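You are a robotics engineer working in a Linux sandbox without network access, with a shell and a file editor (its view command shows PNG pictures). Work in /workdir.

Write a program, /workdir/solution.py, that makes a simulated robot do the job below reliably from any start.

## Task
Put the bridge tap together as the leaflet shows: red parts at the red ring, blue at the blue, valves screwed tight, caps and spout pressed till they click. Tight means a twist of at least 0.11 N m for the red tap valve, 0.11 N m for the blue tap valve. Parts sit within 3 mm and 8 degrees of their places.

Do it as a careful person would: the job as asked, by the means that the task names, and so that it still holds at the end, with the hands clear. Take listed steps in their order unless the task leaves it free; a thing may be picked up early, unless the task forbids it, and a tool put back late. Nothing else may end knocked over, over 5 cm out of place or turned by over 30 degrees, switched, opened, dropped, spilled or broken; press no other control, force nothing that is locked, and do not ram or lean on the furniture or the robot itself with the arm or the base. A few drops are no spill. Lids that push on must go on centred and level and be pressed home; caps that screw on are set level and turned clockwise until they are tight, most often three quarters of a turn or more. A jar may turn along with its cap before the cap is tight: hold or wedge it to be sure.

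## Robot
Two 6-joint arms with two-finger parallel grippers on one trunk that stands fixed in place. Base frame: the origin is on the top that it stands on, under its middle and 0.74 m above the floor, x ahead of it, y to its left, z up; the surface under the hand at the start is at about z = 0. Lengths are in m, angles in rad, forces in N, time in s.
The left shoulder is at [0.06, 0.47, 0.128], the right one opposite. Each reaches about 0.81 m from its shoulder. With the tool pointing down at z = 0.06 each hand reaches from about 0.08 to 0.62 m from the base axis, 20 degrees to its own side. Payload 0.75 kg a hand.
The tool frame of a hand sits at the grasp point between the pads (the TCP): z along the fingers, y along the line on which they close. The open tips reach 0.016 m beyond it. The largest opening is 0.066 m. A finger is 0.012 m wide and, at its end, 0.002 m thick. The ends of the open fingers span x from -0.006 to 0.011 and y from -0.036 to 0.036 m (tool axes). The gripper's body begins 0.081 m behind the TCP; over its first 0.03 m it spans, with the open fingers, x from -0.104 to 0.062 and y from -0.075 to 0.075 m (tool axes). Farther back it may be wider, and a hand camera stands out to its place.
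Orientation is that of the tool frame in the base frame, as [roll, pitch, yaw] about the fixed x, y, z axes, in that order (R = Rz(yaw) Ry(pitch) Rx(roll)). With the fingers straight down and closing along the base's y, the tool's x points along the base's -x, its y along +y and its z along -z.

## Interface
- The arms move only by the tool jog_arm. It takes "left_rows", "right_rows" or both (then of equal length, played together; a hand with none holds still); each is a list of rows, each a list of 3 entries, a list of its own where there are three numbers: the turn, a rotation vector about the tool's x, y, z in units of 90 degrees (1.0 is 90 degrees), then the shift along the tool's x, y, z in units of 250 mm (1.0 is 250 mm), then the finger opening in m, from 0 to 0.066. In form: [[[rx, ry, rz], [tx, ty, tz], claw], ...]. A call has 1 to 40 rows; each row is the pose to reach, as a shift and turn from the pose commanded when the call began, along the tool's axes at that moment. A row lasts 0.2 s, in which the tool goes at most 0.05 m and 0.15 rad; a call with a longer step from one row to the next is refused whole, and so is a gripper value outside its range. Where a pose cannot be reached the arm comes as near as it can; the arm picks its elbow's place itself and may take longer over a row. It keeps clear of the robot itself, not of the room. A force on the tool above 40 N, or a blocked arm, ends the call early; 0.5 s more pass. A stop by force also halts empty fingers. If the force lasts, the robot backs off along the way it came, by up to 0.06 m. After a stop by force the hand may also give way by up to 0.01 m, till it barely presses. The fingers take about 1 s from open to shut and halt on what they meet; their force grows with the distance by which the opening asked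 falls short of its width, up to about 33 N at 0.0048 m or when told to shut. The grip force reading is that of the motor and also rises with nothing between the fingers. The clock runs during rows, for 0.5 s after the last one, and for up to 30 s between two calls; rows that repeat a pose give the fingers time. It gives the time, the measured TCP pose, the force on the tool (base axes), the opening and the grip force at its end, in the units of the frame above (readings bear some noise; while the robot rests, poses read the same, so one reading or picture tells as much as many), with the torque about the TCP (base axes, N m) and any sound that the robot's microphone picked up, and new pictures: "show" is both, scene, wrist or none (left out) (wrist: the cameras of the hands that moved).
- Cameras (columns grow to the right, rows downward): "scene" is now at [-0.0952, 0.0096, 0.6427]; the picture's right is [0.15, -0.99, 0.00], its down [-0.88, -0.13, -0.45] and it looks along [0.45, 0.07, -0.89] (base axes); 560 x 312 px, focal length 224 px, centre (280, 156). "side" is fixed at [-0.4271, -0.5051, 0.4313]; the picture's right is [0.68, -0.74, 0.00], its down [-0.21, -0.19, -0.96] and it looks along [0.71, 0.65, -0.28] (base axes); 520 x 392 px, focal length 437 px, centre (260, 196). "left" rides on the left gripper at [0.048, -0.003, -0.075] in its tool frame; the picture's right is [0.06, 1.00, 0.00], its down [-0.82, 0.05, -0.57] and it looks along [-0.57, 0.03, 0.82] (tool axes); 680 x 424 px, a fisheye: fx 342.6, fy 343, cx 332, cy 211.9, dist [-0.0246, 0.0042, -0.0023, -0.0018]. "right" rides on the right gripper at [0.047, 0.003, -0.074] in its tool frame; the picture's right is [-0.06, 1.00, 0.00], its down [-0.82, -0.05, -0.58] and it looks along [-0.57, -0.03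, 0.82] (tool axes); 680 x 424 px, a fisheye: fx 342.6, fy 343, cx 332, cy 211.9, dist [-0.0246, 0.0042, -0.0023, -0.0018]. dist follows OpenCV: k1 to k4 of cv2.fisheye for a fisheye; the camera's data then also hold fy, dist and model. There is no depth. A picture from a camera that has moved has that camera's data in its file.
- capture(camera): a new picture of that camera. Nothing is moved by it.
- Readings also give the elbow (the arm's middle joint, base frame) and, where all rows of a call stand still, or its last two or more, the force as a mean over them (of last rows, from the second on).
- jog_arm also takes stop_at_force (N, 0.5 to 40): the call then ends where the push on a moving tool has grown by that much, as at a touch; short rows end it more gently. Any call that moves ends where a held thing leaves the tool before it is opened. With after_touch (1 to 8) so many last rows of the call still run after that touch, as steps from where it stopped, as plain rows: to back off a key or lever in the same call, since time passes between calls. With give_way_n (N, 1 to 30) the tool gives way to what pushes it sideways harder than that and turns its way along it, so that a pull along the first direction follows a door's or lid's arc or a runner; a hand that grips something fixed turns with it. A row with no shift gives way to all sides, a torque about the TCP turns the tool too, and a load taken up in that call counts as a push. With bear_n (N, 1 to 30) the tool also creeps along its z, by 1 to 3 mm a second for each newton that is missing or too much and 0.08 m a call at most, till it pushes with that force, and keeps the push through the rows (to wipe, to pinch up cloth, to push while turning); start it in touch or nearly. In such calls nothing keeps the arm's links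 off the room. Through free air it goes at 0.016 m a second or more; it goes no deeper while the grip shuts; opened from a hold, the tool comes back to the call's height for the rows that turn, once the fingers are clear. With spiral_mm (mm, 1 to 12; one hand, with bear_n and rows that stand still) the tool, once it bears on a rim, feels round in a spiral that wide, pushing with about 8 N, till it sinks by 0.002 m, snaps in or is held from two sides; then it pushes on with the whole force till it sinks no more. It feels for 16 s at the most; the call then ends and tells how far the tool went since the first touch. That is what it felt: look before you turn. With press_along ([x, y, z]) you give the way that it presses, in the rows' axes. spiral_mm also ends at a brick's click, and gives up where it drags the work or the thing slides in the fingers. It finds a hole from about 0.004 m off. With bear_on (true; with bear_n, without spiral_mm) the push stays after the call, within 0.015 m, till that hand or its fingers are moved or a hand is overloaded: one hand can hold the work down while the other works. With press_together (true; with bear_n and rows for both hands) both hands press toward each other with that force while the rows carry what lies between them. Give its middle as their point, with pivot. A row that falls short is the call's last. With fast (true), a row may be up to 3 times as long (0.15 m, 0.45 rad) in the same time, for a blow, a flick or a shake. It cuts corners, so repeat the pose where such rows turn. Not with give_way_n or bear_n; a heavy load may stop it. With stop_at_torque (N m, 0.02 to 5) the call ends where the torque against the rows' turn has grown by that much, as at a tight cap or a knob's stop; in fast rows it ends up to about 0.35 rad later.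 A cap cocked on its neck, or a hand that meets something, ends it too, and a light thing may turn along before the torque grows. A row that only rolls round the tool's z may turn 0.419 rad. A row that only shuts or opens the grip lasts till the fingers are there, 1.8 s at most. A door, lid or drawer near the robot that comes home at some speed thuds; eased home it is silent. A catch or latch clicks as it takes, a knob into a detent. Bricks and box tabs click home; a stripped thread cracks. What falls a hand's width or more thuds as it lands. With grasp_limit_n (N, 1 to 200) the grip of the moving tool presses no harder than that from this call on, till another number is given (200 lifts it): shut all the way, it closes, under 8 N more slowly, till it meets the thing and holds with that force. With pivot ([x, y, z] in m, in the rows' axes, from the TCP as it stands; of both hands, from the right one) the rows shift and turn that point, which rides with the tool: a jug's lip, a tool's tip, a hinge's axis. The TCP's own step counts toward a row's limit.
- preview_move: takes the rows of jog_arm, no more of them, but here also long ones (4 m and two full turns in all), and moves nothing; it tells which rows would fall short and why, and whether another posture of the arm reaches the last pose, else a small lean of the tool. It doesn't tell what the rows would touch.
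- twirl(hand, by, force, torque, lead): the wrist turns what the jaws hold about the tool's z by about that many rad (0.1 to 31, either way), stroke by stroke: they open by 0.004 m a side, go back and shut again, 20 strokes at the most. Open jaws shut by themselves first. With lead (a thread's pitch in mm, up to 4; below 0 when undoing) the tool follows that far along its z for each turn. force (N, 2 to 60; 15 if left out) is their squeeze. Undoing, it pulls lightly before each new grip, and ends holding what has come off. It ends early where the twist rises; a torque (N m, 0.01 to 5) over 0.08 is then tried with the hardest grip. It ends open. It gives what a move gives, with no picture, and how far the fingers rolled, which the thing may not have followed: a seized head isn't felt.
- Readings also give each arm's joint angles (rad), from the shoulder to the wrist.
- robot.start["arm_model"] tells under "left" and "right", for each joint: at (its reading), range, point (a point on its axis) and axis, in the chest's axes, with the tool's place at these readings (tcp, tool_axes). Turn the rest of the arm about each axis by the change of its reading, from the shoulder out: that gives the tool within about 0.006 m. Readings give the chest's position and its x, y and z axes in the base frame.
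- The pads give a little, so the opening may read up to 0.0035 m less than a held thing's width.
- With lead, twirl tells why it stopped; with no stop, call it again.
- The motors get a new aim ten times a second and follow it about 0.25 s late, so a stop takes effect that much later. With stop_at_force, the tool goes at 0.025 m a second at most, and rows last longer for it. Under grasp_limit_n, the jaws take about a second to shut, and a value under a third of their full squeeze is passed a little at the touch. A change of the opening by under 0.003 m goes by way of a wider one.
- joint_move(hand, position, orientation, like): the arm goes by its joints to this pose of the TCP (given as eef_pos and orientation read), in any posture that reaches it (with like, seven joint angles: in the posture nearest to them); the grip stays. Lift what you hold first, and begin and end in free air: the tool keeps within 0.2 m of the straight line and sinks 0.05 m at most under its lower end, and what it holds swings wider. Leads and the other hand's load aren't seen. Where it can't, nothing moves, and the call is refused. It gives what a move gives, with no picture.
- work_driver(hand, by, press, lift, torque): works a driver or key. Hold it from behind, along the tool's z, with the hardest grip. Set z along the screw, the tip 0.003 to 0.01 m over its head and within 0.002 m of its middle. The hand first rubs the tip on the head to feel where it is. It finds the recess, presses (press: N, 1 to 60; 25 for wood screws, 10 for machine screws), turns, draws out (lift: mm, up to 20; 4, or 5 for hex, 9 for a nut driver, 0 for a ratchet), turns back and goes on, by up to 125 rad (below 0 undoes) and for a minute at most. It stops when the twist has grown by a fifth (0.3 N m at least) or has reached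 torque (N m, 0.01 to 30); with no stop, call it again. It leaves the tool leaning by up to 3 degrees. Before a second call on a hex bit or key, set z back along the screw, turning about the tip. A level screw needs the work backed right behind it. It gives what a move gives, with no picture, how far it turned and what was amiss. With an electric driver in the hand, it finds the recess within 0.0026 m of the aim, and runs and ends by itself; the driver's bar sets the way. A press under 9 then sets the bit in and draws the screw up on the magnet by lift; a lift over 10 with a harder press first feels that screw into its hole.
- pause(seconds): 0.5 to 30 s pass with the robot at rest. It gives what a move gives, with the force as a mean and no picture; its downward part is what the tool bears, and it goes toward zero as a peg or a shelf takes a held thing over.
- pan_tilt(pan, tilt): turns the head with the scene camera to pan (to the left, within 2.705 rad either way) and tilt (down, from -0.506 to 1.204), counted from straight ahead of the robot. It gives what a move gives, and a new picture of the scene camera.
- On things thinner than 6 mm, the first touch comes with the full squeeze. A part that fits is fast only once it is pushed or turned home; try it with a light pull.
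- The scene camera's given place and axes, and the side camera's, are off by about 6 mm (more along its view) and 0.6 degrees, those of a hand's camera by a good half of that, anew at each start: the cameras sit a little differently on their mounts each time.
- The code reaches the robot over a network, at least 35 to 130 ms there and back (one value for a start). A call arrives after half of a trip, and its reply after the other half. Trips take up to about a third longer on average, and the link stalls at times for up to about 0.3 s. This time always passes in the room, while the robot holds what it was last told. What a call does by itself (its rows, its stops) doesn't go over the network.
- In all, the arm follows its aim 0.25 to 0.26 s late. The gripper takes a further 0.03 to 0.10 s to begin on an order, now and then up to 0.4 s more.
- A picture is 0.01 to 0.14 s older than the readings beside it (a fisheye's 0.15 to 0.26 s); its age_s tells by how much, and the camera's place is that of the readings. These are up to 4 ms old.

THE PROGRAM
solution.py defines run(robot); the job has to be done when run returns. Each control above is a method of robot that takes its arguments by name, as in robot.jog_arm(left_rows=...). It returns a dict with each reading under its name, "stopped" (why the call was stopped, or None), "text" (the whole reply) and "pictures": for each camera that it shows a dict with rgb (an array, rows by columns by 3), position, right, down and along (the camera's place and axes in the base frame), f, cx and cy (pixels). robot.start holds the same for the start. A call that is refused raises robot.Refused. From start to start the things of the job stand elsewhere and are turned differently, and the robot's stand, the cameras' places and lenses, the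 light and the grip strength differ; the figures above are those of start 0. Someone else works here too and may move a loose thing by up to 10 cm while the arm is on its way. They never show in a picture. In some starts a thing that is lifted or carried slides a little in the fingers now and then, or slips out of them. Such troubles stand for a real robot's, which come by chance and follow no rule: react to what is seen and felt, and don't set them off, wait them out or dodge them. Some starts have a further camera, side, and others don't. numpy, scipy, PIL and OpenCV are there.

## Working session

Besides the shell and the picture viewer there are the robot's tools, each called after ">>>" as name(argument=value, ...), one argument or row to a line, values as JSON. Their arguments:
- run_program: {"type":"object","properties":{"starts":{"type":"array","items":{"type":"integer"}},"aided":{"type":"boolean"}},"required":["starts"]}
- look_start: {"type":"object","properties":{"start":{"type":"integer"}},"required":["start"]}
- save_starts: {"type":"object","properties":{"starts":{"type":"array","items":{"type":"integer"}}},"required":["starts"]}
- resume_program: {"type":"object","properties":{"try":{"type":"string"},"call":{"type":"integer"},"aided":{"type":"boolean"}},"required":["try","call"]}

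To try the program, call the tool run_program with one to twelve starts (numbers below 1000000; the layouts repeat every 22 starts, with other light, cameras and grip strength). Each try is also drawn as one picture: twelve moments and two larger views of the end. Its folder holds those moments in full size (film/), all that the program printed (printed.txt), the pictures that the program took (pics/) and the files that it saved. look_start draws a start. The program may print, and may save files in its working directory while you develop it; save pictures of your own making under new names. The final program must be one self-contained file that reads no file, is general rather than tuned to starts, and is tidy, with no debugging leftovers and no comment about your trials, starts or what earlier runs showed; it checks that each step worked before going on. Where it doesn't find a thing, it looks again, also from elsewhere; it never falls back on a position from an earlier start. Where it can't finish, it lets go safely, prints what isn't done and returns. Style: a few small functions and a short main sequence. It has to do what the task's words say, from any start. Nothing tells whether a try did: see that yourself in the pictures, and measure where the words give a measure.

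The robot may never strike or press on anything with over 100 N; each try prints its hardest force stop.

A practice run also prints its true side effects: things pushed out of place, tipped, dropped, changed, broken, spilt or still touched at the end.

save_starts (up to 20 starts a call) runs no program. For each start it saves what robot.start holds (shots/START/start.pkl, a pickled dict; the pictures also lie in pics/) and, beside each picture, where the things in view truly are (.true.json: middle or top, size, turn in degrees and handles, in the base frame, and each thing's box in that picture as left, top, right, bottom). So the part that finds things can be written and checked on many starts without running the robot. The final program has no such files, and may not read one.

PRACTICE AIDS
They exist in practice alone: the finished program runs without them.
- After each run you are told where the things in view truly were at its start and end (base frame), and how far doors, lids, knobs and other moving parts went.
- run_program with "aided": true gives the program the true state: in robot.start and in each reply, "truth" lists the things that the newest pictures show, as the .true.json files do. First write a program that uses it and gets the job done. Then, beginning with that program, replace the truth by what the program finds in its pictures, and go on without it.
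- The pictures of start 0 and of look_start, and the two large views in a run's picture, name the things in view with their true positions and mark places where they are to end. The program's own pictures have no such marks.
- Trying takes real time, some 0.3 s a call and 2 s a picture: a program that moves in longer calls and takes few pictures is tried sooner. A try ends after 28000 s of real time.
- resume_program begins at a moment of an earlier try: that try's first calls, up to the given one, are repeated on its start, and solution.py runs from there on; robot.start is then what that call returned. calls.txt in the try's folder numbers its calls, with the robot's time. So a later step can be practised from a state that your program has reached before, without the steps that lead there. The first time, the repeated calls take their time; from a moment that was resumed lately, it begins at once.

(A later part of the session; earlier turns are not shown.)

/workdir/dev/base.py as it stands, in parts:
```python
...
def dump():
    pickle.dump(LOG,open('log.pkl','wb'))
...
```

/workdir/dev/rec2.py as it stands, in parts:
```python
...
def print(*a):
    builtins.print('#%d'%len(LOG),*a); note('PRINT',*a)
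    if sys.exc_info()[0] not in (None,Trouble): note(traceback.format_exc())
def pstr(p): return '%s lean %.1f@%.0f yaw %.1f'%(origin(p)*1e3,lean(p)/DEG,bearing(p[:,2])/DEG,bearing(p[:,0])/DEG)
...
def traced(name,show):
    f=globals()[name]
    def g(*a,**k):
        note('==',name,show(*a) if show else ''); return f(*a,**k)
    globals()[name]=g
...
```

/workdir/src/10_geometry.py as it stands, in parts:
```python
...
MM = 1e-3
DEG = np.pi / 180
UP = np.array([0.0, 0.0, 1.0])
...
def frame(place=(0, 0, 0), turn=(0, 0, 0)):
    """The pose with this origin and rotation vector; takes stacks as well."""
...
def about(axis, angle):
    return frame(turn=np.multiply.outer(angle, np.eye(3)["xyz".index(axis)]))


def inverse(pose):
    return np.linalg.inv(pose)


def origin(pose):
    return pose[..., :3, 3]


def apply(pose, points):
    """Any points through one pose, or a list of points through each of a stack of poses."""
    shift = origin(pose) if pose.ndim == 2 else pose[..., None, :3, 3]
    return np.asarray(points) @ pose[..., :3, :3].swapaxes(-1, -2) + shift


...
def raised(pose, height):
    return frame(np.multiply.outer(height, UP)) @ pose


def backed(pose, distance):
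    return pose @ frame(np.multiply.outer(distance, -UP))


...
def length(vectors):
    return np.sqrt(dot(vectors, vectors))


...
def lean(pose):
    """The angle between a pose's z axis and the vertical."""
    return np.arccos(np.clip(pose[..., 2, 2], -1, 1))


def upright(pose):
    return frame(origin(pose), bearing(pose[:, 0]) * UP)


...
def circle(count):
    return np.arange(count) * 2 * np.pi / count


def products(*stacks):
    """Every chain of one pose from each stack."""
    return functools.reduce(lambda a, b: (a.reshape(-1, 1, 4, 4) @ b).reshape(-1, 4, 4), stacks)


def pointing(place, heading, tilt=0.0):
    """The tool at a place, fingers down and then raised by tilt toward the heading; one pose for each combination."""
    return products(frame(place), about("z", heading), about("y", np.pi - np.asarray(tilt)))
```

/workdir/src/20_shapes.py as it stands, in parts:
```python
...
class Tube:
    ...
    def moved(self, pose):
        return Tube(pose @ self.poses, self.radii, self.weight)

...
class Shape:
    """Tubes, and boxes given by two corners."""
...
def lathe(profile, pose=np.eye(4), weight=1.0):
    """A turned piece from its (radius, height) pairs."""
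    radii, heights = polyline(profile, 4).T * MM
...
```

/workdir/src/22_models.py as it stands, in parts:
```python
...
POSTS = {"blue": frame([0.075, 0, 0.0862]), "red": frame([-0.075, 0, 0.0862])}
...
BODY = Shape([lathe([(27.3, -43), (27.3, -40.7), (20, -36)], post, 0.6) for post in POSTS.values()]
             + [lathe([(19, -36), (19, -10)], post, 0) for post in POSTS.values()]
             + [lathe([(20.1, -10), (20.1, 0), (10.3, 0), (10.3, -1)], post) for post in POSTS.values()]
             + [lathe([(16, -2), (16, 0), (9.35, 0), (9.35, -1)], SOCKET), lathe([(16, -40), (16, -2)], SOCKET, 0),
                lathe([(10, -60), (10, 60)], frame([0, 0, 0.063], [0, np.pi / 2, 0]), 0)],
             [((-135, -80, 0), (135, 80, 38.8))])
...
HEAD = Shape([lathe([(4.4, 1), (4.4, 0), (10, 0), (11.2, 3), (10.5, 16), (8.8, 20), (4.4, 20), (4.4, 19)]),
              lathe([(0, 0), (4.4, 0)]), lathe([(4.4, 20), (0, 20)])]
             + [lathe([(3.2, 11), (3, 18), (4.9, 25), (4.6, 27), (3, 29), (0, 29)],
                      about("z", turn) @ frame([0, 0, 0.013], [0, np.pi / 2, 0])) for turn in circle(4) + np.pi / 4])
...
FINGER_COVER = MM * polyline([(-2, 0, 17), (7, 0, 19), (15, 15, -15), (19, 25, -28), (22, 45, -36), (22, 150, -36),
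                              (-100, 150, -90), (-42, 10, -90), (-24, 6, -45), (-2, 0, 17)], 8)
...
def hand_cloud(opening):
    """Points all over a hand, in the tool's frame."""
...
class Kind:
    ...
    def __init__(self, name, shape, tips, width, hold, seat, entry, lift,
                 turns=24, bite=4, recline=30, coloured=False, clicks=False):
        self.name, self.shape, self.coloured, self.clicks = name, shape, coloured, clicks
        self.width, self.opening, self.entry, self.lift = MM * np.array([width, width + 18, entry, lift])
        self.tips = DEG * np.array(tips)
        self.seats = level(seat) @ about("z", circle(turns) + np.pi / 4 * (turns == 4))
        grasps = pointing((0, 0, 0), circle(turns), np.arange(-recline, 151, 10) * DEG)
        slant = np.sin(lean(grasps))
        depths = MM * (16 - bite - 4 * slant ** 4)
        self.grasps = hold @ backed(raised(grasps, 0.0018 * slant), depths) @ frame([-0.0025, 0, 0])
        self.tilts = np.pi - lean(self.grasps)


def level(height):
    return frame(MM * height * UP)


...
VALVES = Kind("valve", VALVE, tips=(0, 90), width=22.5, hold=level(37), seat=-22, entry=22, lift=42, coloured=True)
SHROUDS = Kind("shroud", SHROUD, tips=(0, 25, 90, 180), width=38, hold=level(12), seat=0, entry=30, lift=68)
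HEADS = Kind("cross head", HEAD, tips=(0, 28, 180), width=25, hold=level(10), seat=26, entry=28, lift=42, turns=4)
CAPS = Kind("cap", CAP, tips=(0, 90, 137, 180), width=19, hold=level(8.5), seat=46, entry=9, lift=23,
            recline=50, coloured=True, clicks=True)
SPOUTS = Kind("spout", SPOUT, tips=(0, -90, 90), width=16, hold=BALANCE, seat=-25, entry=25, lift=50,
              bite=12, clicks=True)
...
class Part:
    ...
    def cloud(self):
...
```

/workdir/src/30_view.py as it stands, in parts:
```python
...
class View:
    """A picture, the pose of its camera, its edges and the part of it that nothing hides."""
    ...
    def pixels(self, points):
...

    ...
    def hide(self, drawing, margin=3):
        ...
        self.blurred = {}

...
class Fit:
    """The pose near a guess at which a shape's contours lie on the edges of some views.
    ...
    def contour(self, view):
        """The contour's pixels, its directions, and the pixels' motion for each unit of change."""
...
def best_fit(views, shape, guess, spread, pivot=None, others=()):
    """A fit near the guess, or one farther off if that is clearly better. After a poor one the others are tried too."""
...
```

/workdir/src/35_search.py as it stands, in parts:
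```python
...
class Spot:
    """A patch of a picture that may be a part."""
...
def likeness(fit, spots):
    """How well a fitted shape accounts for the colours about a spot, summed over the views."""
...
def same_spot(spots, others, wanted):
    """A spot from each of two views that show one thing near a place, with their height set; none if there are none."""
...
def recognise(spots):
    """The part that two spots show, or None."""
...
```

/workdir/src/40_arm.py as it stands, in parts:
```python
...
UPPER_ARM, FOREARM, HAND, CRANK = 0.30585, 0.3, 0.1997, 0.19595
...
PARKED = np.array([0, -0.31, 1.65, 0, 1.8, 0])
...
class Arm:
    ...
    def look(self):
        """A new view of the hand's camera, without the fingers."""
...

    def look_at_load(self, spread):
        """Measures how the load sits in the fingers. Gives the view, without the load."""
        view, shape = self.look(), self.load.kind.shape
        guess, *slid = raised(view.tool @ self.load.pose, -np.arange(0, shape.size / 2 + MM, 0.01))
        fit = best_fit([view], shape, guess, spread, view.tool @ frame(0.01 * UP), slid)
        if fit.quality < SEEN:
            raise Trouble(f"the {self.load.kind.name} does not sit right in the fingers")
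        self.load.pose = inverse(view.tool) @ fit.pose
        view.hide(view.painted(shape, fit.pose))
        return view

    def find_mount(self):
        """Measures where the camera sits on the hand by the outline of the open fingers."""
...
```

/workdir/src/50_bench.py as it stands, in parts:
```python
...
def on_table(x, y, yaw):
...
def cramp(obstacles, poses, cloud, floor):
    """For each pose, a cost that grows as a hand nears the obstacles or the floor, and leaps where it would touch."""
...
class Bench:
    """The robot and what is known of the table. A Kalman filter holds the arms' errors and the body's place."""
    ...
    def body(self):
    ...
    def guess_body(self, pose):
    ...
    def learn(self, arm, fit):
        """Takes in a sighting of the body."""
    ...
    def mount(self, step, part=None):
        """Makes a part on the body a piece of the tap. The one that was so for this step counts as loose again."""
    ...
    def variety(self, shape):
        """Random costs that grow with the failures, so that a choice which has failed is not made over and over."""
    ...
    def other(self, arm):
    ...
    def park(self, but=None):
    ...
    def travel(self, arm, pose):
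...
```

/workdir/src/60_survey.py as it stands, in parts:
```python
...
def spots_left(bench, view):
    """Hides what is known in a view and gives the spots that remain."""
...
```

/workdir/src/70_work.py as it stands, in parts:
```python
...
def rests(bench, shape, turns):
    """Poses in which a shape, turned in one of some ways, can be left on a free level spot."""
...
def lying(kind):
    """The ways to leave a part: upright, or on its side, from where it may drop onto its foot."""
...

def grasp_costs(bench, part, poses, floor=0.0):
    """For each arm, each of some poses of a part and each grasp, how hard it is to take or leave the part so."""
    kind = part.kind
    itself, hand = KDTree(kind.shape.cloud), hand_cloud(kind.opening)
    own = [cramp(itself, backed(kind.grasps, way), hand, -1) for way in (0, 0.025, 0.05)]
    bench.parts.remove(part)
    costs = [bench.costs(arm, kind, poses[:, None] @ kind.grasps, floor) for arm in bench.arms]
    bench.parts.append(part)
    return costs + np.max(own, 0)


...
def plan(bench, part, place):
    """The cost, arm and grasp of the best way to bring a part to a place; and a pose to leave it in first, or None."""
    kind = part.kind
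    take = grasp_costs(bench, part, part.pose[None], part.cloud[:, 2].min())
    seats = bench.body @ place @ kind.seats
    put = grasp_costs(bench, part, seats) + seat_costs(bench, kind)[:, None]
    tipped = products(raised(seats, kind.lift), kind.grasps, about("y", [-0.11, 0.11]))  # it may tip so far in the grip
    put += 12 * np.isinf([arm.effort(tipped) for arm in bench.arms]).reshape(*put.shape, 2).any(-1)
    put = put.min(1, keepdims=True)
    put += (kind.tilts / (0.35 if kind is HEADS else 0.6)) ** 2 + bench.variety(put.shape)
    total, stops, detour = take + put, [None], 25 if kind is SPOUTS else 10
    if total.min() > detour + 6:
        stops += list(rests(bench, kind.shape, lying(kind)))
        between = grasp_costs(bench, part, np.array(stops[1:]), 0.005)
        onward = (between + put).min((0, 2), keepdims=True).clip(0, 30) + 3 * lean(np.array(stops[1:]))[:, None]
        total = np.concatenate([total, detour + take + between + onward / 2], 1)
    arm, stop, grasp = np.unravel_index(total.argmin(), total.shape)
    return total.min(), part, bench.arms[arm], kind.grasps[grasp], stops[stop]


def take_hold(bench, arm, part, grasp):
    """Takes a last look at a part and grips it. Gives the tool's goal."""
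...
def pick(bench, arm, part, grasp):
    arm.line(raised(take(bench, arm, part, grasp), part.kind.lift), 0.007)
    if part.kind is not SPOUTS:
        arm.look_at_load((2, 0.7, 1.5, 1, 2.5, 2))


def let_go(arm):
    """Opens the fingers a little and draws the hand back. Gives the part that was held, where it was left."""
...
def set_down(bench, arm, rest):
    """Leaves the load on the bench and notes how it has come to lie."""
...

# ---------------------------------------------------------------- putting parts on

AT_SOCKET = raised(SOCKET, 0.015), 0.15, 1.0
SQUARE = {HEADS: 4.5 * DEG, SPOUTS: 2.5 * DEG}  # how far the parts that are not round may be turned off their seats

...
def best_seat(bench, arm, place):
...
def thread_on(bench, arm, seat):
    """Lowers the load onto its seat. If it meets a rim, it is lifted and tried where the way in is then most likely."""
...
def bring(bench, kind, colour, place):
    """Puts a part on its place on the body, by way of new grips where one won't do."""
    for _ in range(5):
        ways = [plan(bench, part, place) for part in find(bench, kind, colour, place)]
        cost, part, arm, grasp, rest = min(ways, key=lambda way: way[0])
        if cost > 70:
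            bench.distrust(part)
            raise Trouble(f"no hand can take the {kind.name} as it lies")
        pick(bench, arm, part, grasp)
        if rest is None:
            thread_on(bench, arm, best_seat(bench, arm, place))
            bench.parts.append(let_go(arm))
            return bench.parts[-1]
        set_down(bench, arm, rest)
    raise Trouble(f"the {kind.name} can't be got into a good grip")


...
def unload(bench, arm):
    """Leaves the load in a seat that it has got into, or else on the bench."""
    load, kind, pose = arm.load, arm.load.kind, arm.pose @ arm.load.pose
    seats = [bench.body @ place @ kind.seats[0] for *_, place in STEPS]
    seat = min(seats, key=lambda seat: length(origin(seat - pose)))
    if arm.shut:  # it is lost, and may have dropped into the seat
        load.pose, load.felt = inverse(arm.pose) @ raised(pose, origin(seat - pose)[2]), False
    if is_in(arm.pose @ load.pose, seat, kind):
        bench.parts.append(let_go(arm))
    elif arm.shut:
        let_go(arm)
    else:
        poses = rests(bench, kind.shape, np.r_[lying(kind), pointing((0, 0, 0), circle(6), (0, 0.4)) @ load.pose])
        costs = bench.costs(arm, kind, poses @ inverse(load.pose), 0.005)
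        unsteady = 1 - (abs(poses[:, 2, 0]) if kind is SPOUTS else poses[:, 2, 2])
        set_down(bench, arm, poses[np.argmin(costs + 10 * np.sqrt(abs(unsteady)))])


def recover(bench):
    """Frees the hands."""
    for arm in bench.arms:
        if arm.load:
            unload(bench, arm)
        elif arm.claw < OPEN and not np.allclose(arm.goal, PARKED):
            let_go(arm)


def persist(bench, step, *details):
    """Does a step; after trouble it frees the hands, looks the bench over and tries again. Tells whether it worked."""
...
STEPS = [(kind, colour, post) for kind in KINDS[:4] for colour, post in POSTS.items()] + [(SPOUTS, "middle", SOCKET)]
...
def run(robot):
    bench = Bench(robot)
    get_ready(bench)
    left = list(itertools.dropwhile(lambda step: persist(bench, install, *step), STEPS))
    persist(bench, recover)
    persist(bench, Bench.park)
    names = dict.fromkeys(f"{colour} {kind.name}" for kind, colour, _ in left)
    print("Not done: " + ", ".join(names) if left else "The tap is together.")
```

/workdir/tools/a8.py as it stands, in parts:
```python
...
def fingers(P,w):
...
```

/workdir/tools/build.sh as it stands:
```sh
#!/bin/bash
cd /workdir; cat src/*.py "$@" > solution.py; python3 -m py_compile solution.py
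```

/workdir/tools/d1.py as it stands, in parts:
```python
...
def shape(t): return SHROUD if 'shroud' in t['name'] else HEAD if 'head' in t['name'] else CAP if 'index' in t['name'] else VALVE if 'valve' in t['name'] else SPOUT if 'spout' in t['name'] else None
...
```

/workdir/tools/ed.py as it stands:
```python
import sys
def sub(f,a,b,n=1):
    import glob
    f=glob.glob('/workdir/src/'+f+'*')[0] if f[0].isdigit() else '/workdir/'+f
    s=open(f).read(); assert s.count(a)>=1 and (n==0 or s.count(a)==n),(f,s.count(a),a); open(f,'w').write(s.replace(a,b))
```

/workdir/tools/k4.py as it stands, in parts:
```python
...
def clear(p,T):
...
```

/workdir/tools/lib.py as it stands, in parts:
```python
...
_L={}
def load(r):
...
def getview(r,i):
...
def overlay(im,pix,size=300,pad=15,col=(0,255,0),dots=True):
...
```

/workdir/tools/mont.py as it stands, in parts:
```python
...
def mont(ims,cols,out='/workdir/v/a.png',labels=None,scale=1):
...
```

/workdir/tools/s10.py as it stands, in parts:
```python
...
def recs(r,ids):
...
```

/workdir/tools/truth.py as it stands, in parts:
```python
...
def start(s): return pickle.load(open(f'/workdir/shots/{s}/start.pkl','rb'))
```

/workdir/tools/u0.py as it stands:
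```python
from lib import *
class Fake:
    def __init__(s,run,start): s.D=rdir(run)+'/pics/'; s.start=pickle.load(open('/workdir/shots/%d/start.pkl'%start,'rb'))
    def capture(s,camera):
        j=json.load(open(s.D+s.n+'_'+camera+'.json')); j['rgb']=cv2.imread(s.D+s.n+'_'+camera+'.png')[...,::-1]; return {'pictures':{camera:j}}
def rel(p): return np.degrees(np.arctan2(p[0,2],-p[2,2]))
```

View /workdir/v/a.png

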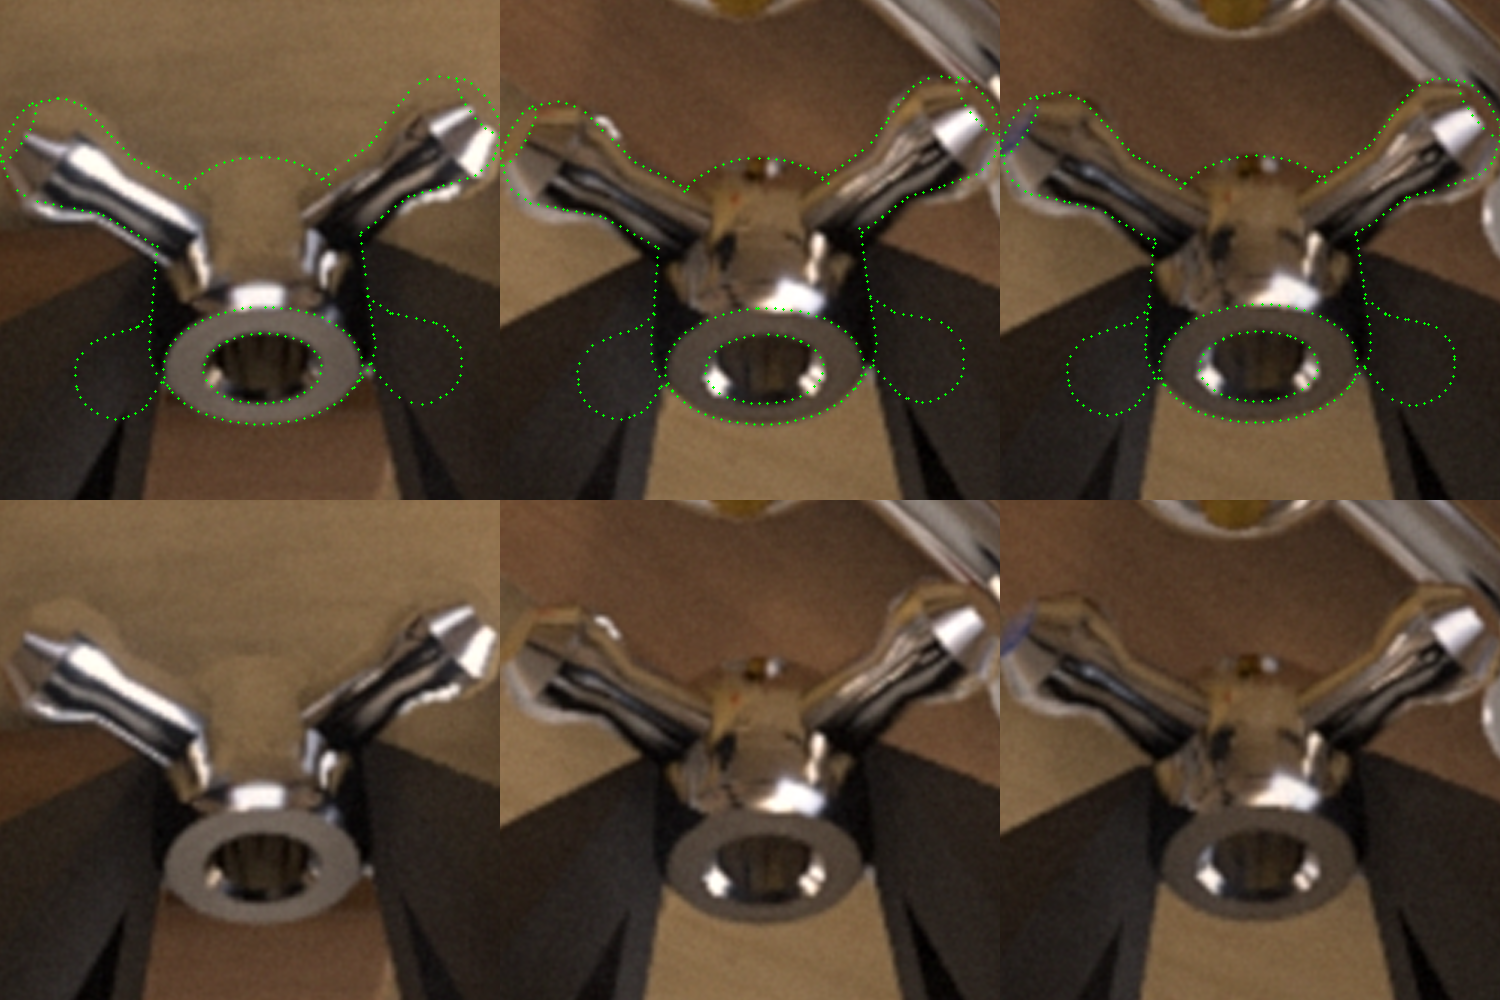

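```bash
cd /workdir/tools; cat track.py; grep -l "'rec'" *.py; cat r4.py | head -30; ls ../runs/*/log.pkl | wc -l
```

```text
# body's place in each hand picture of an unlogged run (camera poses as given)
from lib import *
d=rdir(sys.argv[1]); body=on_table(*map(float,sys.argv[2:4]),float(sys.argv[4])*DEG); last={}
for f in sorted(glob.glob(d+'/pics/*.json'),key=lambda f:int(f.split('/')[-1].split('_')[0])):
    n,cam=f.split('/')[-1][:-5].split('_')[:2]
    if cam not in('left','right') or not int(sys.argv[5])<=int(n)<=int(sys.argv[6]): continue
    p=json.load(open(f)); p['rgb']=cv2.imread(f[:-4]+'png')[...,::-1]; v=View(p,camera_pose(p))
    if length(origin(v.pose)-apply(body,.08*UP))>.3: continue
    ft=Fit([v],BODY,last.get(cam,body),(8,8,8,2,2,4))
    if ft.quality>.3: last[cam]=ft.pose; print(n,cam,'q%.2f'%ft.quality,(origin(ft.pose@SOCKET)[:2]*1e3).round(),round(bearing(ft.pose[:,0])/DEG),end=' | ')
p1.py
s10.py
from r1 import *
R=pickle.load(open('/tmp/r2.pkl','rb'))
for ex in (0,.5,1,1.5):
  for bonus in (1.05,1.15,1.25):
    M=[]
    for c,m,i,F in R:
        t=c[4]
        if not F: continue
        S=[(e*q**ex*(bonus if l<6 else 1),TN[n] in t['name'] and abs(l-t['tilt'])<10) for n,l,q,e,_ in F]
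        M.append((round(float(max([s for s,ok in S if ok]+[1])/max([s for s,ok in S if not ok]+[1])),2),c[0][-2:]+c[1]+t['name'][-3:]+str(t['tilt'])))
    print(ex,bonus,*sorted(M)[:5])
127
```

```bash
cd /workdir/tools; export PYTHONPATH=.:$PYTHONPATH OMP_NUM_THREADS=1; cat s10.py | head -12; ls ../runs/049_start175/pics | grep png | sed -n 7,18p | tr '\n' ' '
cat > u3.py <<'E'
# spot pairs of the flipped head in 049_175
from u0 import *
def calibrated(run='049_start175',start=175,body=(.249,-.028,80)):
    R=Fake(run,start); b=Bench(R)
    for a,n in zip(b.arms,('003','007')): R.n=n; a.find_mount()
    b.guess_body(on_table(*body[:2],body[2]*DEG))
    for f in sorted(glob.glob(R.D+'*t.png'))[4:12]:
        R.n,c=f.split('/')[-1][:-4].split('_'); a=b.arms[c=='right']; v=a.look()
        ft=Fit([v],BODY,b.body,(10,10,10,3,3,3),backed(v.tool,HAND))
        if ft.quality>.33: b.learn(a,ft)
    return R,b
if __name__=='__main__':
    R,b=calibrated(); C=[]
    for s,place in [('l439 441',(.135,-.1)),('l458 460',(.15,.09)),('l464 466',(.15,.09)),('l468 470',(.15,.09)),('r631 634',(.24,-.28)),('r644 646',(.186,-.366)),('r657 659',(.186,-.366)),('r670 672',(.186,-.366)),('r683 685',(.186,-.366))]:
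        a=b.arms[s[0]=='r']; S=[]
        for R.n in s[1:].split(): S.append(spots_left(b,a.look()))
        pair=same_spot(*S,np.r_[place,.02]); p=pair and recognise(pair)
        print(s,pair and pair[0].place,p and (p.kind.name,pstr(p.pose),round(lean(p.pose)/DEG)))
        if pair: C.append((s,[(x.view.lens,x.view.pose,x.view.free,x.colour,x.pixels,x.height) for x in pair]))
    pickle.dump(C,open('/tmp/flip.pkl','wb')); pickle.dump((b.state,b.doubt,[a.mount for a in b.arms]),open('/workdir/dev/cal175.pkl','wb'))
E
time python3 u3.py
```

```text
from lib import *
r='028_start80'; L=load(r)
def recs(r,ids):
    R=[x for x in load(r)['keep']['rec'] if x['ids']==ids][0]; V=[getview(r,i) for i in ids]
    for v,f in zip(V,R['free']): v.tints; v.free=np.float32(np.unpackbits(f)[:v.free.size].reshape(v.free.shape))
    return [Spot(v,c,p.astype(int),R['height']) for v,(c,p) in zip(V,R['spots'])]
if __name__=='__main__':
  for r,ids,c in (('028_start80',['R17','R18'],[.145,-.046,.015]),('028_start82',load('028_start82')['keep']['rec'][-1]['ids'],[.192,-.213,.015])):
    S=recs(r,ids); V=[s.view for s in S]; p=recognise(S); print(pstr(p.pose),(p.middle-c)*1e3); P=p.pose
    for sp in ((3,3,4,6,6,6),(6,6,8,6,6,12),(9,9,12,18,18,18),(3,3,3,3,3,12)):
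        for piv in (frame(SPOUT.middle),np.eye(4)):
            f=Fit(V,SPOUT,P,sp,P@piv); print(sp,'q%.2f'%f.quality,(apply(f.pose,SPOUT.middle)-c)*1e3)
008_scene.png 011_left.png 014_left.png 017_left.png 020_left.png 024_right.png 027_right.png 030_right.png 033_right.png 036_right.png 039_right.png 043_left.png l439 441 [] []
l458 460 [0.15 0.1  0.01] ('cross head', '[156.2 101.1  21.5] r[  -3.6 -179.3    1.9]', 179)
l464 466 [0.16 0.1  0.  ] ('cross head', '[159.2 103.6   0.8] r[ 0.  -0.  -0.4]', 0)
l468 470 [0.16 0.1  0.01] ('cross head', '[156.7 102.1   1.3] r[ 0.  0. -2.]', 0)
r631 634 [ 0.24 -0.28  0.02] ('cross head', '[ 242.1 -282.8    9.3] r[-0.  0. -8.]', 0)
r644 646 [ 0.19 -0.36  0.02] ('cross head', '[ 191.8 -362.9    9. ] r[ 0.  -0.  -5.1]', 0)
r657 659 [ 0.19 -0.36  0.02] ('cross head', '[ 192.5 -363.3   10. ] r[ 0.  -0.  -5.2]', 0)
r670 672 [ 0.19 -0.36  0.02] ('cross head', '[ 194.3 -362.7    9.4] r[ 0.  -0.  -5.3]', 0)
r683 685 [ 0.19 -0.36  0.02] ('cross head', '[ 192.3 -362.6    9.3] r[ 0.  -0.  -5.7]', 0)
real	0m29.258s
user	0m30.487s
sys	0m1.180s
```

```bash
cd /workdir/tools; export PYTHONPATH=.:$PYTHONPATH OMP_NUM_THREADS=1; python3 - <<'E'
from ed import sub
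sub('22','''HEAD = Shape([lathe([(4.4, 1), (4.4, 0), (10, 0), (11.2, 3), (10.5, 16), (8.8, 20), (4.4, 20), (4.4, 19)]),
              lathe([(0, 0), (4.4, 0)]), lathe''','''HEAD = Shape([lathe([(4.6, 1), (5.6, 0), (9.4, 0), (11.2, 3), (10.5, 16), (8.8, 20), (4.4, 20), (4.4, 19)]),
              lathe([(0, 0), (5.6, 0)]), lathe''')
E
grep -n -A5 'def upright' ../src/10_geometry.py
cat > u4.py <<'E'
from s10 import *
import lib
from multiprocessing import Pool
flip=frame(.02*UP)@about('y',np.pi)
def both(S,pose):
    V=[s.view for s in S]; pose=upright(pose@flip if lean(pose)>2 else pose); out=[]
    for fl in (np.eye(4),flip):
        f=Fit(V,HEAD,pose@fl,(2,2,2,.1,.1,3)); out+= [f.quality,likeness(f,S)/f.quality**1.5/(1.25 if fl is not flip else 1)]
    return out
def job(r):
    out=[]
    if r=='f':
        for n,X in pickle.load(open('/tmp/flip.pkl','rb')):
            S=[]
            for lens,pose,free,c,p,h in X: v=View(lens,pose); v.free=free; S.append(Spot(v,c,p,h))
            out.append(('F'+n,*both(S,recognise(S).pose)))
        return out
    L=load(r)
    for f in L['fits']:
        if f['label']=='recognise HEAD' and np.sin(lean(f['pose']))<.2 and f['q']>.22 and 'rec' in L['keep']:
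            try: out.append((r+f['ids'][0]+'^'*int(lean(f['pose'])>2),*both(recs(r,f['ids']),f['pose'])))
            except Exception as e: pass
    lib._L.clear(); return out
if __name__=='__main__':
    Rs=['f']+[f.split('/')[-2] for f in sorted(glob.glob('/workdir/runs/*/log.pkl')) if int(f.split('/')[-2][:3])>=18]
    with Pool(2) as p: O=sum(p.map(job,Rs,1),[])
    pickle.dump(O,open('/tmp/u4.pkl','wb')); print(len(O))
    O.sort(key=lambda o:-o[3]/o[1])
    for o in O[:20]: print(o[0],'q %.2f %.2f ratio %.2f  like %.2f'%(o[1],o[3],o[3]/o[1],o[4]/o[2]))
    print(np.percentile([o[3]/o[1] for o in O],[0,25,50,75]))
E
time python3 u4.py
```

```text
99:def upright(pose):
100-    return frame(origin(pose), bearing(pose[:, 0]) * UP)
101-
102-
103-def wrapped(angle, period=2 * np.pi):
104-    return (angle + period / 2) % period - period / 2
188
Fr631 634 q 0.32 0.42 ratio 1.30  like 1.04
Fl468 470 q 0.34 0.41 ratio 1.23  like 1.08
Fl458 460 q 0.35 0.42 ratio 1.21  like 0.92
Fr683 685 q 0.33 0.37 ratio 1.14  like 1.03
Fl464 466 q 0.36 0.39 ratio 1.08  like 0.93
Fr644 646 q 0.37 0.37 ratio 0.98  like 0.94
032_start97R79 q 0.49 0.48 ratio 0.98  like 0.74
Fr670 672 q 0.31 0.29 ratio 0.93  like 0.97
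Fr657 659 q 0.37 0.34 ratio 0.93  like 1.05
037_start152L14 q 0.31 0.28 ratio 0.92  like 0.78
032_start98L48 q 0.39 0.35 ratio 0.90  like 0.85
032_start108L14 q 0.38 0.33 ratio 0.88  like 1.17
023_start64L14 q 0.34 0.30 ratio 0.87  like 0.75
036_start137L71 q 0.31 0.27 ratio 0.87  like 0.96
030_start100L141 q 0.26 0.22 ratio 0.85  like 0.50
033_start105L18 q 0.36 0.30 ratio 0.84  like 0.83
033_start131L127 q 0.39 0.33 ratio 0.84  like 0.88
030_start116L39 q 0.42 0.35 ratio 0.83  like 0.86
030_start100L124^ q 0.42 0.35 ratio 0.82  like 0.91
030_start98L87 q 0.38 0.31 ratio 0.82  like 0.89
[0.56 0.66 0.71 0.75]
real	1m14.434s
user	2m19.565s
sys	0m5.997s
```

```bash
cd /workdir/tools; export PYTHONPATH=.:$PYTHONPATH OMP_NUM_THREADS=1; cat > u5.py <<'E'
from u4 import *
def fl_sets():
    for n,X in pickle.load(open('/tmp/flip.pkl','rb')):
        S=[]
        for lens,pose,free,c,p,h in X: v=View(lens,pose); v.free=free; S.append(Spot(v,c,p,h))
        yield n,S
def logged(r,i):
    f=[f for f in load(r)['fits'] if f['label']=='recognise HEAD' and f['ids'][0]==i][0]; return recs(r,f['ids']),f['pose']
if __name__=='__main__':
    C=[(n,S,recognise(S).pose) for n,S in fl_sets() if n[1:4] in('644','670','657')]+[(r+i,*logged(r,i)) for r,i in [('032_start97','R79'),('037_start152','L14'),('030_start100','L124')]]
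    ims=[];labs=[]
    for n,S,pose in C:
        V=[s.view for s in S]; pose=upright(pose@flip if lean(pose)>2 else pose); f=Fit(V,HEAD,pose@flip,(2,2,2,.1,.1,3)); print(n,f.change.round(1))
        for v in V:
            for d in (0,1): ims.append(overlay(bgr(v),f.contour(v)[0],size=190,pad=0,dots=d)); labs.append(n[-8:]*(not d))
    mont(ims,8,labels=labs)
E
python3 u5.py
```

```text
r644 646 [ 0.  -0.4 -1.5 -0.  -0.   0.2  0.7  0.3]
r657 659 [ 0.3 -0.2 -1.1 -0.   0.   0.  -1.  -1.1]
r670 672 [ 0.1 -0.4 -1.4  0.   0.  -0.1  0.8  2.1]
032_start97R79 [-0.9 -0.2 -1.6 -0.  -0.  -0.   0.8 -0.4]
037_start152L14 [-0.7  0.3 -1.  -0.  -0.   0.   0.5  0.2]
030_start100L124 [-0.1 -0.2  0.8 -0.  -0.   0.1 -0.1 -0.1]
```

View /workdir/v/a.png

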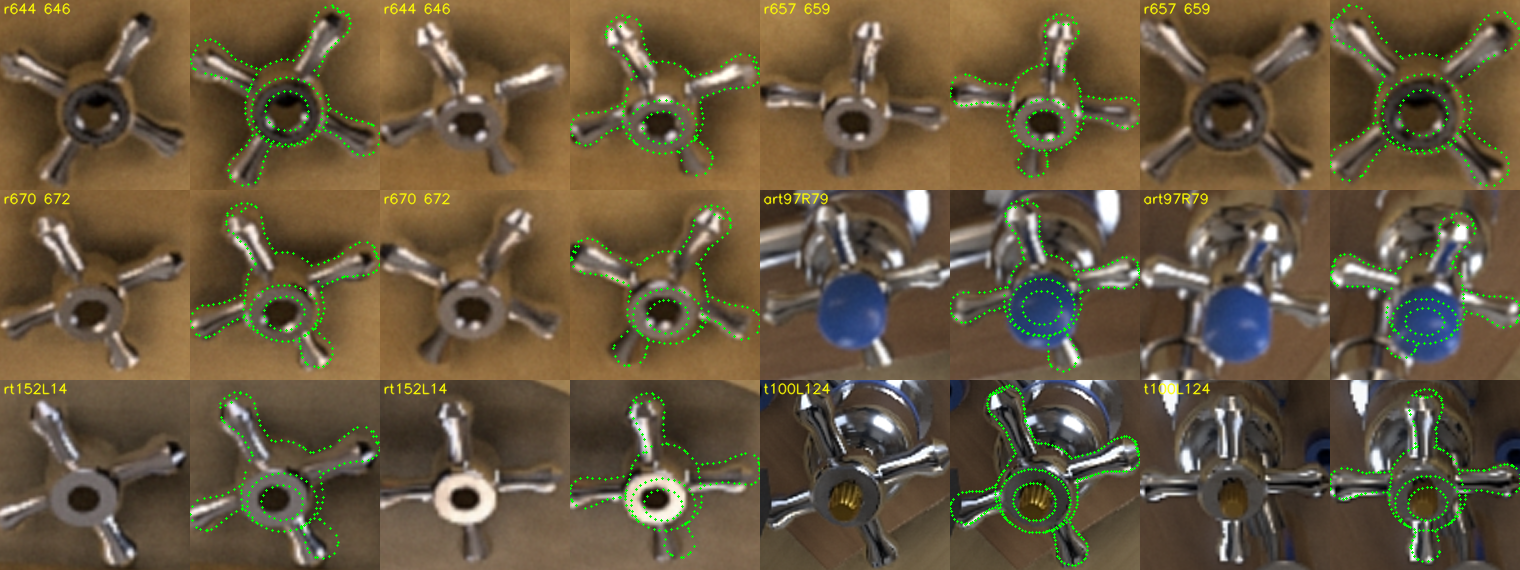

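```bash
cd /workdir/tools; export PYTHONPATH=.:$PYTHONPATH OMP_NUM_THREADS=1; cat > u6.py <<'E'
from u5 import *
from u0 import Fake,rel
R=Fake('049_start175',175); b=Bench(R); a=b.arms[1]; R.n='007'; a.find_mount(); a.reply=dict(a.reply,right_grip_width=.025); Vs=[]
for R.n in '479 481 616'.split(): Vs.append(a.look())
def lev(p): return upright(p@flip if lean(p)>2 else p)
C=[([s.view for s in S],lev(recognise(S).pose)@flip) for n,S in fl_sets()]
O=[o for o in pickle.load(open('/tmp/u4.pkl','rb')) if o[0][0]!='F' and '^' not in o[0]][::20]
U=[]
for o in O:
    r,i=re.match(r'(.*\d)([LR]\d+)',o[0]).groups(); S,p=logged(r,i); U.append(([s.view for s in S],p)); lib._L.clear()
def head(r0,r1,z0,za):
    return Shape([lathe([(r0-1, z0+1), (r0, z0), (r1, z0), (11, 3), (10.5, 16), (8.8, 20), (4.4, 20), (4.4, 19)]),lathe([(0, z0), (r0, z0)]),HEAD.tubes[2]]+[t.moved(frame((za-13)*MM*UP)) for t in HEAD.tubes[3:]])
def score(p):
    S=head(*p); g=[g for g in HEADS.grasps if g[1,1]>.99][5]
    h=[Fit([v],S,v.tool@frame([.003,0,.003])@inverse(g)@flip,(2,.7,1.5,1,2.5,2),v.tool@frame(.01*UP)).quality for v in Vs]
    return np.mean(h),np.mean([Fit(V,S,q,(2,2,2,.1,.1,3)).quality for V,q in C]),np.mean([Fit(V,S,q,(2,2,2,.1,.1,3)).quality for V,q in U]) if p[:3]==(5.3,8.8,0) else 0
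P=[(r0,r1,0,za) for r0,r1 in((5,8.5),(5,8.8),(5.3,8.8),(5.4,9.1),(5.6,9.4)) for za in (11.5,12,12.5,13)]
with Pool(2) as pool: O=pool.map(score,P)
for p,o in zip(P,O): print(p,np.round(o,3).tolist())
E
time python3 u6.py
```

```text
(5, 8.5, 0, 11.5) [0.368, 0.374, 0.0]
(5, 8.5, 0, 12) [0.397, 0.371, 0.0]
(5, 8.5, 0, 12.5) [0.4, 0.372, 0.0]
(5, 8.5, 0, 13) [0.383, 0.371, 0.0]
(5, 8.8, 0, 11.5) [0.417, 0.379, 0.0]
(5, 8.8, 0, 12) [0.451, 0.383, 0.0]
(5, 8.8, 0, 12.5) [0.438, 0.385, 0.0]
(5, 8.8, 0, 13) [0.411, 0.391, 0.0]
(5.3, 8.8, 0, 11.5) [0.425, 0.376, 0.413]
(5.3, 8.8, 0, 12) [0.468, 0.38, 0.419]
(5.3, 8.8, 0, 12.5) [0.463, 0.377, 0.418]
(5.3, 8.8, 0, 13) [0.443, 0.387, 0.421]
(5.4, 9.1, 0, 11.5) [0.44, 0.378, 0.0]
(5.4, 9.1, 0, 12) [0.495, 0.387, 0.0]
(5.4, 9.1, 0, 12.5) [0.508, 0.388, 0.0]
(5.4, 9.1, 0, 13) [0.488, 0.392, 0.0]
(5.6, 9.4, 0, 11.5) [0.439, 0.38, 0.0]
(5.6, 9.4, 0, 12) [0.458, 0.379, 0.0]
(5.6, 9.4, 0, 12.5) [0.498, 0.379, 0.0]
(5.6, 9.4, 0, 13) [0.494, 0.381, 0.0]
real	0m46.815s
user	1m0.300s
sys	0m3.218s
```

```bash
cd /workdir/tools; export PYTHONPATH=.:$PYTHONPATH OMP_NUM_THREADS=1; python3 - <<'E'
from ed import sub
sub('22','[(4.6, 1), (5.6, 0), (9.4, 0), (11.2','[(4.4, 1), (5.4, 0), (9.1, 0), (11.2')
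sub('22','lathe([(0, 0), (5.6, 0)])','lathe([(0, 0), (5.4, 0)])')
E
ls -d ../runs/*_start153 ../runs/*_start131 ../runs/*_start109
cat > u7.py <<'E'
from h1 import *
import time
run=glob.glob('/workdir/runs/*_start153')[-1].split('/')[-1]
L=pickle.load(open('/workdir/runs/'+run+'/log.pkl','rb')); K=sorted(L['keep']['check']); call=[k for k in K if len(L['keep']['check'][k]['mounted'])==5][0]
b,L=load(run,call); b.parts=[p for p in b.parts if p.kind is not HEADS]
def flipped(kind,x,y,z,yaw):
    return Part(kind,'grey',frame([x,y,z+kind.shape.cloud[:,2].max()],yaw*DEG*UP)@about('y',np.pi))
def tilt(t): return round(float(np.degrees(np.arctan2(-t[2,0],-t[2,2]))))
def show(p):
    b.parts.append(p); t=time.time(); c,_,arm,g,rest=plan(b,p,POSTS['red']); b.parts.remove(p)
    print(p.kind.name,origin(p.pose)*1e3,'cost %.0f'%c,arm.name,'take tilt',tilt(p.pose@g),rest is not None and ('leave',tilt(rest@g),round(lean(rest)/DEG),(origin(rest)*1e3).round().tolist()),'%.0fs'%(time.time()-t))
if __name__=='__main__':
    print(run,call,b.state[18:]*1e3)
    for a in [(.156,.101,0,0),(.242,-.283,.009,8),(.19,-.364,.009,5),(.3,.25,.009,20),(.13,-.1,0,0),(.42,0,0,30),(.3,.45,0,30),(.4,-.15,0,10)]: show(flipped(HEADS,*a))
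    for k in (SHROUDS,CAPS):
        for a in [(.156,.101,0,0),(.3,.25,.009,20),(.42,0,0,30)]: show(flipped(k,*a))
E
python3 u7.py
```

```text
../runs/032_start109
../runs/033_start131
../runs/035_start131
../runs/037_start153
037_start153 313 [ 247.8  -24.4 1393.2]
cross head [156. 101.  20.] cost 92 left take tilt -30 ('leave', 60, 90, [280.0, 491.0, 28.0]) 5s
cross head [ 242. -283.   29.] cost 76 right take tilt -30 ('leave', 60, 90, [90.0, -214.0, 28.0]) 6s
cross head [ 190. -364.   29.] cost 114 right take tilt -30 ('leave', 60, 90, [90.0, -214.0, 28.0]) 4s
cross head [300. 250.  29.] cost 61 left take tilt -30 ('leave', 60, 90, [280.0, 491.0, 28.0]) 7s
cross head [ 130. -100.   20.] cost 110 right take tilt -30 ('leave', 60, 90, [90.0, -214.0, 28.0]) 6s
cross head [420.   0.  20.] cost inf left take tilt 150 False 5s
cross head [300. 450.  20.] cost 112 left take tilt -30 ('leave', 60, 90, [110.0, 228.0, 28.0]) 7s
cross head [ 400. -150.   20.] cost 135 right take tilt -30 ('leave', 60, 90, [90.0, -214.0, 28.0]) 7s
shroud [156. 101.  26.] cost 70 left take tilt -30 ('leave', 60, 90, [113.0, 228.0, 24.0]) 32s
shroud [300. 250.  35.] cost 17 left take tilt -30 ('leave', 60, 90, [281.0, 489.0, 24.0]) 26s
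shroud [420.   0.  26.] cost 70 left take tilt -40 ('leave', 62, 80, [234.0, 511.0, 24.0]) 28s
cap [156.  101.   15.2] cost 79 left take tilt -40 ('leave', 50, 90, [108.0, 228.0, 14.0]) 27s
cap [300.  250.   24.2] cost 49 left take tilt -30 ('leave', 60, 90, [96.0, 201.0, 14.0]) 35s
cap [420.    0.   15.2] cost 122 left take tilt -40 ('leave', 62, 80, [236.0, 507.0, 14.0]) 38s
```

```bash
cd /workdir/tools; export PYTHONPATH=.:$PYTHONPATH OMP_NUM_THREADS=1; python3 - <<'E'
from ed import sub
sub('22','np.arange(-recline, 151, 10) * DEG)','np.arange(-recline, 211 if 180 in tips else 151, 10) * DEG)')
sub('40','''    def look_at_load(self, spread):
        """Measures how the load sits in the fingers. Gives the view, without the load."""
''','''    def look_at_load(self, spread, twins=()):
        """Measures how the load sits in the fingers; twins are poses that look like it. Gives the view without it."""
''')
sub('40','''        fit = best_fit([view], shape, guess, spread, view.tool @ frame(0.01 * UP), slid)
''','''        others = slid + [guess @ twin for twin in twins]
        fit = best_fit([view], shape, guess, spread, view.tool @ frame(0.01 * UP), others)
''')
sub('70','''    put += (kind.tilts / (0.35 if kind is HEADS else 0.6)) ** 2 + bench.variety(put.shape)
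''','''    if upside_down(part.pose):  # it goes to the other hand first
        put, tilts = np.zeros(put.shape), np.pi - tilts
    put += (tilts / (0.35 if kind is HEADS else 0.6)) ** 2 + bench.variety(put.shape)
''')
sub('70','''    put = put.min(1, keepdims=True)
''','''    put, tilts = put.min(1, keepdims=True), kind.tilts
''')
sub('70','''def grasp_costs(''','''def upside_down(pose):
    return lean(pose) > 120 * DEG


def grasp_costs(''')
sub('70','''        arm.look_at_load((2, 0.7, 1.5, 1, 2.5, 2))
''','''        arm.look_at_load((2, 0.7, 1.5, 1, 2.5, 2), [level(20) @ about("y", np.pi)] if part.kind is HEADS else [])
''')
sub('70','''    else:
        poses = rests(bench, kind.shape, np.r_[lying(kind), pointing((0, 0, 0), circle(6), (0, 0.4)) @ load.pose])
        costs = bench.costs(arm, kind, poses @ inverse(load.pose), 0.005)
        unsteady = 1 - (abs(poses[:, 2, 0]) if kind is SPOUTS else poses[:, 2, 2])
        set_down(bench, arm, poses[np.argmin(costs + 10 * np.sqrt(abs(unsteady)))])
''','''    else:
        put_aside(bench, arm)
''')
sub('70','''

# ---------------------------------------------------------------- putting parts on
''','''

def put_aside(bench, arm):
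    """Leaves the load on a free spot, as steadily as the grip allows."""
    load, kind = arm.load, arm.load.kind
    poses = rests(bench, kind.shape, np.r_[lying(kind), pointing((0, 0, 0), circle(6), (0, 0.4)) @ load.pose])
    costs = bench.costs(arm, kind, poses @ inverse(load.pose), 0.005)
    unsteady = 1 - (abs(poses[:, 2, 0]) if kind is SPOUTS else poses[:, 2, 2])
    set_down(bench, arm, poses[np.argmin(costs + 10 * np.sqrt(abs(unsteady)))])


def turn_over(bench, giver):
    """High over the bench, the other hand takes the load by its free end. It then stands it on its foot."""
    taker, load, kind = bench.other(giver), giver.load, giver.load.kind
    room = cramp(KDTree(hand_cloud(kind.width)), load.pose @ kind.grasps, hand_cloud(kind.width), -1)
    grasps = kind.grasps[np.argsort(room + 20 * kind.tilts)[:2]]
    tools = products(pointing((0.25, 0, 0.36), circle(24), np.pi / 2), about("z", circle(12)))
    costs = bench.costs(giver, kind, tools[:, None]) + bench.costs(taker, kind, tools[:, None] @ load.pose @ grasps)
    tool, grasp = np.unravel_index(costs.argmin(), costs.shape)
    bench.travel(giver, tools[tool])
    taker.claw = kind.opening
    bench.travel(taker, backed(giver.pose @ load.pose @ grasps[grasp], 0.06))
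    fit = best_fit([taker.look()], kind.shape, giver.pose @ load.pose, (3, 3, 2, 1.5, 1.5, 1.5))
    take_hold(bench, taker, dataclasses.replace(load, pose=fit.pose), grasps[grasp])
    let_go(giver)
    put_aside(bench, taker)


# ---------------------------------------------------------------- putting parts on
''')
sub('70','''        if rest is None:
            thread_on(bench, arm, best_seat(bench, arm, place))
            bench.parts.append(let_go(arm))
            return bench.parts[-1]
        set_down(bench, arm, rest)
''','''        if upside_down(arm.pose @ arm.load.pose):
            turn_over(bench, arm)
        elif rest is not None:
            set_down(bench, arm, rest)
        else:
            thread_on(bench, arm, best_seat(bench, arm, place))
            bench.parts.append(let_go(arm))
            return bench.parts[-1]
''')
sub('70','''    """Frees the hands."""
    for arm in bench.arms:
''','''    """Frees the hands, an empty one first."""
    for arm in sorted(bench.arms, key=lambda arm: bool(arm.load)):
''')
sub('70','''    names = dict.fromkeys(f"{colour} {kind.name}" for kind, colour, _ in left)
''','''    names = dict.fromkeys(f"{colour} {kind.name}" for kind, colour, _ in left if (kind, colour) not in bench.mounted)
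''')
E
python3 u7.py
cat > u8.py <<'E'
# does the twin test wrongly flip upright heads after the pick?
from lib import *
import lib
from multiprocessing import Pool
twin=level(20)@about('y',np.pi)
def job(r):
    L=load(r); out=[]; F=L['fits']
    for e,f in zip(F,F[1:]):
        if e['label']=='take_hold HEAD' and f['label']=='look_at_load HEAD' and f.get('pivot') is not None:
            v=getview(r,f['ids'][0]); tool=f['pivot']@frame(-.01*UP)
            for side in (1,-1):
                c=v.pixels(apply(tool,(FINGER_COVER+(0,.0122,0))*(1,side,1))); v.hide(cv2.fillPoly(np.zeros(v.free.shape,np.uint8),[c.astype(np.int32)],1))
            sp=np.array((2,.7,1.5,1,2.5,2)); n=Fit([v],HEAD,f['guess'],sp,f['pivot']); w=Fit([v],HEAD,f['guess'],3*sp,f['pivot']); t=Fit([v],HEAD,f['guess']@twin,3*sp,f['pivot'])
            out.append((round(t.quality/max(w.quality,n.quality),2),r+f['ids'][0],round(n.quality,2),round(w.quality,2),round(t.quality,2),round(length(n.change),1)))
    lib._L.clear(); return out
Rs=[f.split('/')[-2] for f in sorted(glob.glob('/workdir/runs/*/log.pkl')) if int(f.split('/')[-2][:3])>=23]
with Pool(2) as p: O=sorted(sum(p.map(job,Rs,1),[]))[::-1]
print(len(O),np.percentile([o[0] for o in O],[0,25,50,75,90]))
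for o in O[:8]: print(*o)
from u0 import Fake,rel
R=Fake('049_start175',175); b=Bench(R); a=b.arms[1]; R.n='007'; a.find_mount(); a.reply=dict(a.reply,right_grip_width=.025)
for R.n in ('479','481'):
    a.load=Part(HEADS,'grey',inverse([g for g in HEADS.grasps if g[1,1]>.99][5])); a.look_at_load((2,.7,1.5,1,2.5,2),[twin]); print(R.n,pstr(a.load.pose))
E
time python3 u8.py
```

```text
037_start153 313 [ 247.8  -24.4 1393.2]
cross head [156. 101.  20.] cost 1 left take tilt 0 False 0s
cross head [ 242. -283.   29.] cost 2 right take tilt -10 False 0s
cross head [ 190. -364.   29.] cost 6 right take tilt 30 False 0s
cross head [300. 250.  29.] cost 1 left take tilt 0 False 0s
cross head [ 130. -100.   20.] cost 3 right take tilt -10 False 0s
cross head [420.   0.  20.] cost 3 left take tilt 20 False 0s
cross head [300. 450.  20.] cost 1 left take tilt 0 False 0s
cross head [ 400. -150.   20.] cost 1 right take tilt 0 False 0s
shroud [156. 101.  26.] cost 1 left take tilt 0 False 2s
shroud [300. 250.  35.] cost 0 left take tilt 0 False 2s
shroud [420.   0.  26.] cost 1 right take tilt 30 False 2s
cap [156.  101.   15.2] cost 1 left take tilt 0 False 3s
cap [300.  250.   24.2] cost 1 left take tilt 0 False 2s
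cap [420.    0.   15.2] cost 2 right take tilt 20 False 2s
140 [0.59 0.71 0.77 0.81 0.86]
0.97 035_start131L6 0.38 0.4 0.39 0.9
0.92 036_start136L48 0.3 0.34 0.31 1.6
0.92 030_start116R22 0.41 0.42 0.38 0.7
0.91 037_start150L43 0.36 0.38 0.34 1.4
0.89 037_start150L48 0.41 0.44 0.39 1.2
0.89 028_start83L53 0.42 0.43 0.38 1.0
0.89 028_start83L48 0.41 0.46 0.41 1.2
0.87 037_start148L39 0.38 0.38 0.33 1.5
479 [-0.1 -0.1  5.5] r[ 0.1 22.2  0.5]
481 [-0.1 -0.1  5.7] r[ 0.3 22.8 -0.2]
real	0m46.713s
user	1m26.548s
sys	0m3.195s
```

```bash
cd /workdir; cat > dev/x32.py <<'E'
MAXCALLS=330
def main(robot):
    now=robot.start; robot.start=pickle.load(open('/workdir/shots/175/start.pkl','rb')); b=Bench(robot); robot.start=now
    b.state[:],b.doubt,M=pickle.load(open('/workdir/dev/cal175.pkl','rb')); b.body_seen=True
    for a,m in zip(b.arms,M):
        a.mount=m; a.reply=now; a.aim=a.read_pose; a.goal=PARKED
    for k,c,p in STEPS[:5]: b.mounted[k,c]=Part(k,c if k.coloured else 'grey',raised(p@k.seats[0],-.006*(k is VALVES)),True,True)
    b.mount(None)
    for step in STEPS[5:6]: persist(b,install,*step)
    b.park()
traced('turn_over',None)
E
tools/build.sh dev/rec2.py dev/x32.py; cat tools/o.sh
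```

```text
#!/bin/bash
# o.sh START FROMCALL TOCALL [grep -v pattern]
d=$(ls -d /workdir/runs/*_start$1 | tail -1); python3 - "$d/out.txt" "$2" "$3" "${4:-}" <<'P' | cut -c1-${W:-260}
import sys,re
n=0
for l in open(sys.argv[1]):
    m=re.match(r' +#(\d+)',l)
    if m: n=int(m[1])
    if int(sys.argv[2])<=n<=int(sys.argv[3]) and not re.match(r' +#\d+ capture \S+ *$',l) and not (sys.argv[4] and re.search(sys.argv[4],l) and "['" not in l and '["' not in l):
        print(re.sub(r' +',' ',l.rstrip()).replace('[ ','[').replace(' ]',']'))
P
```

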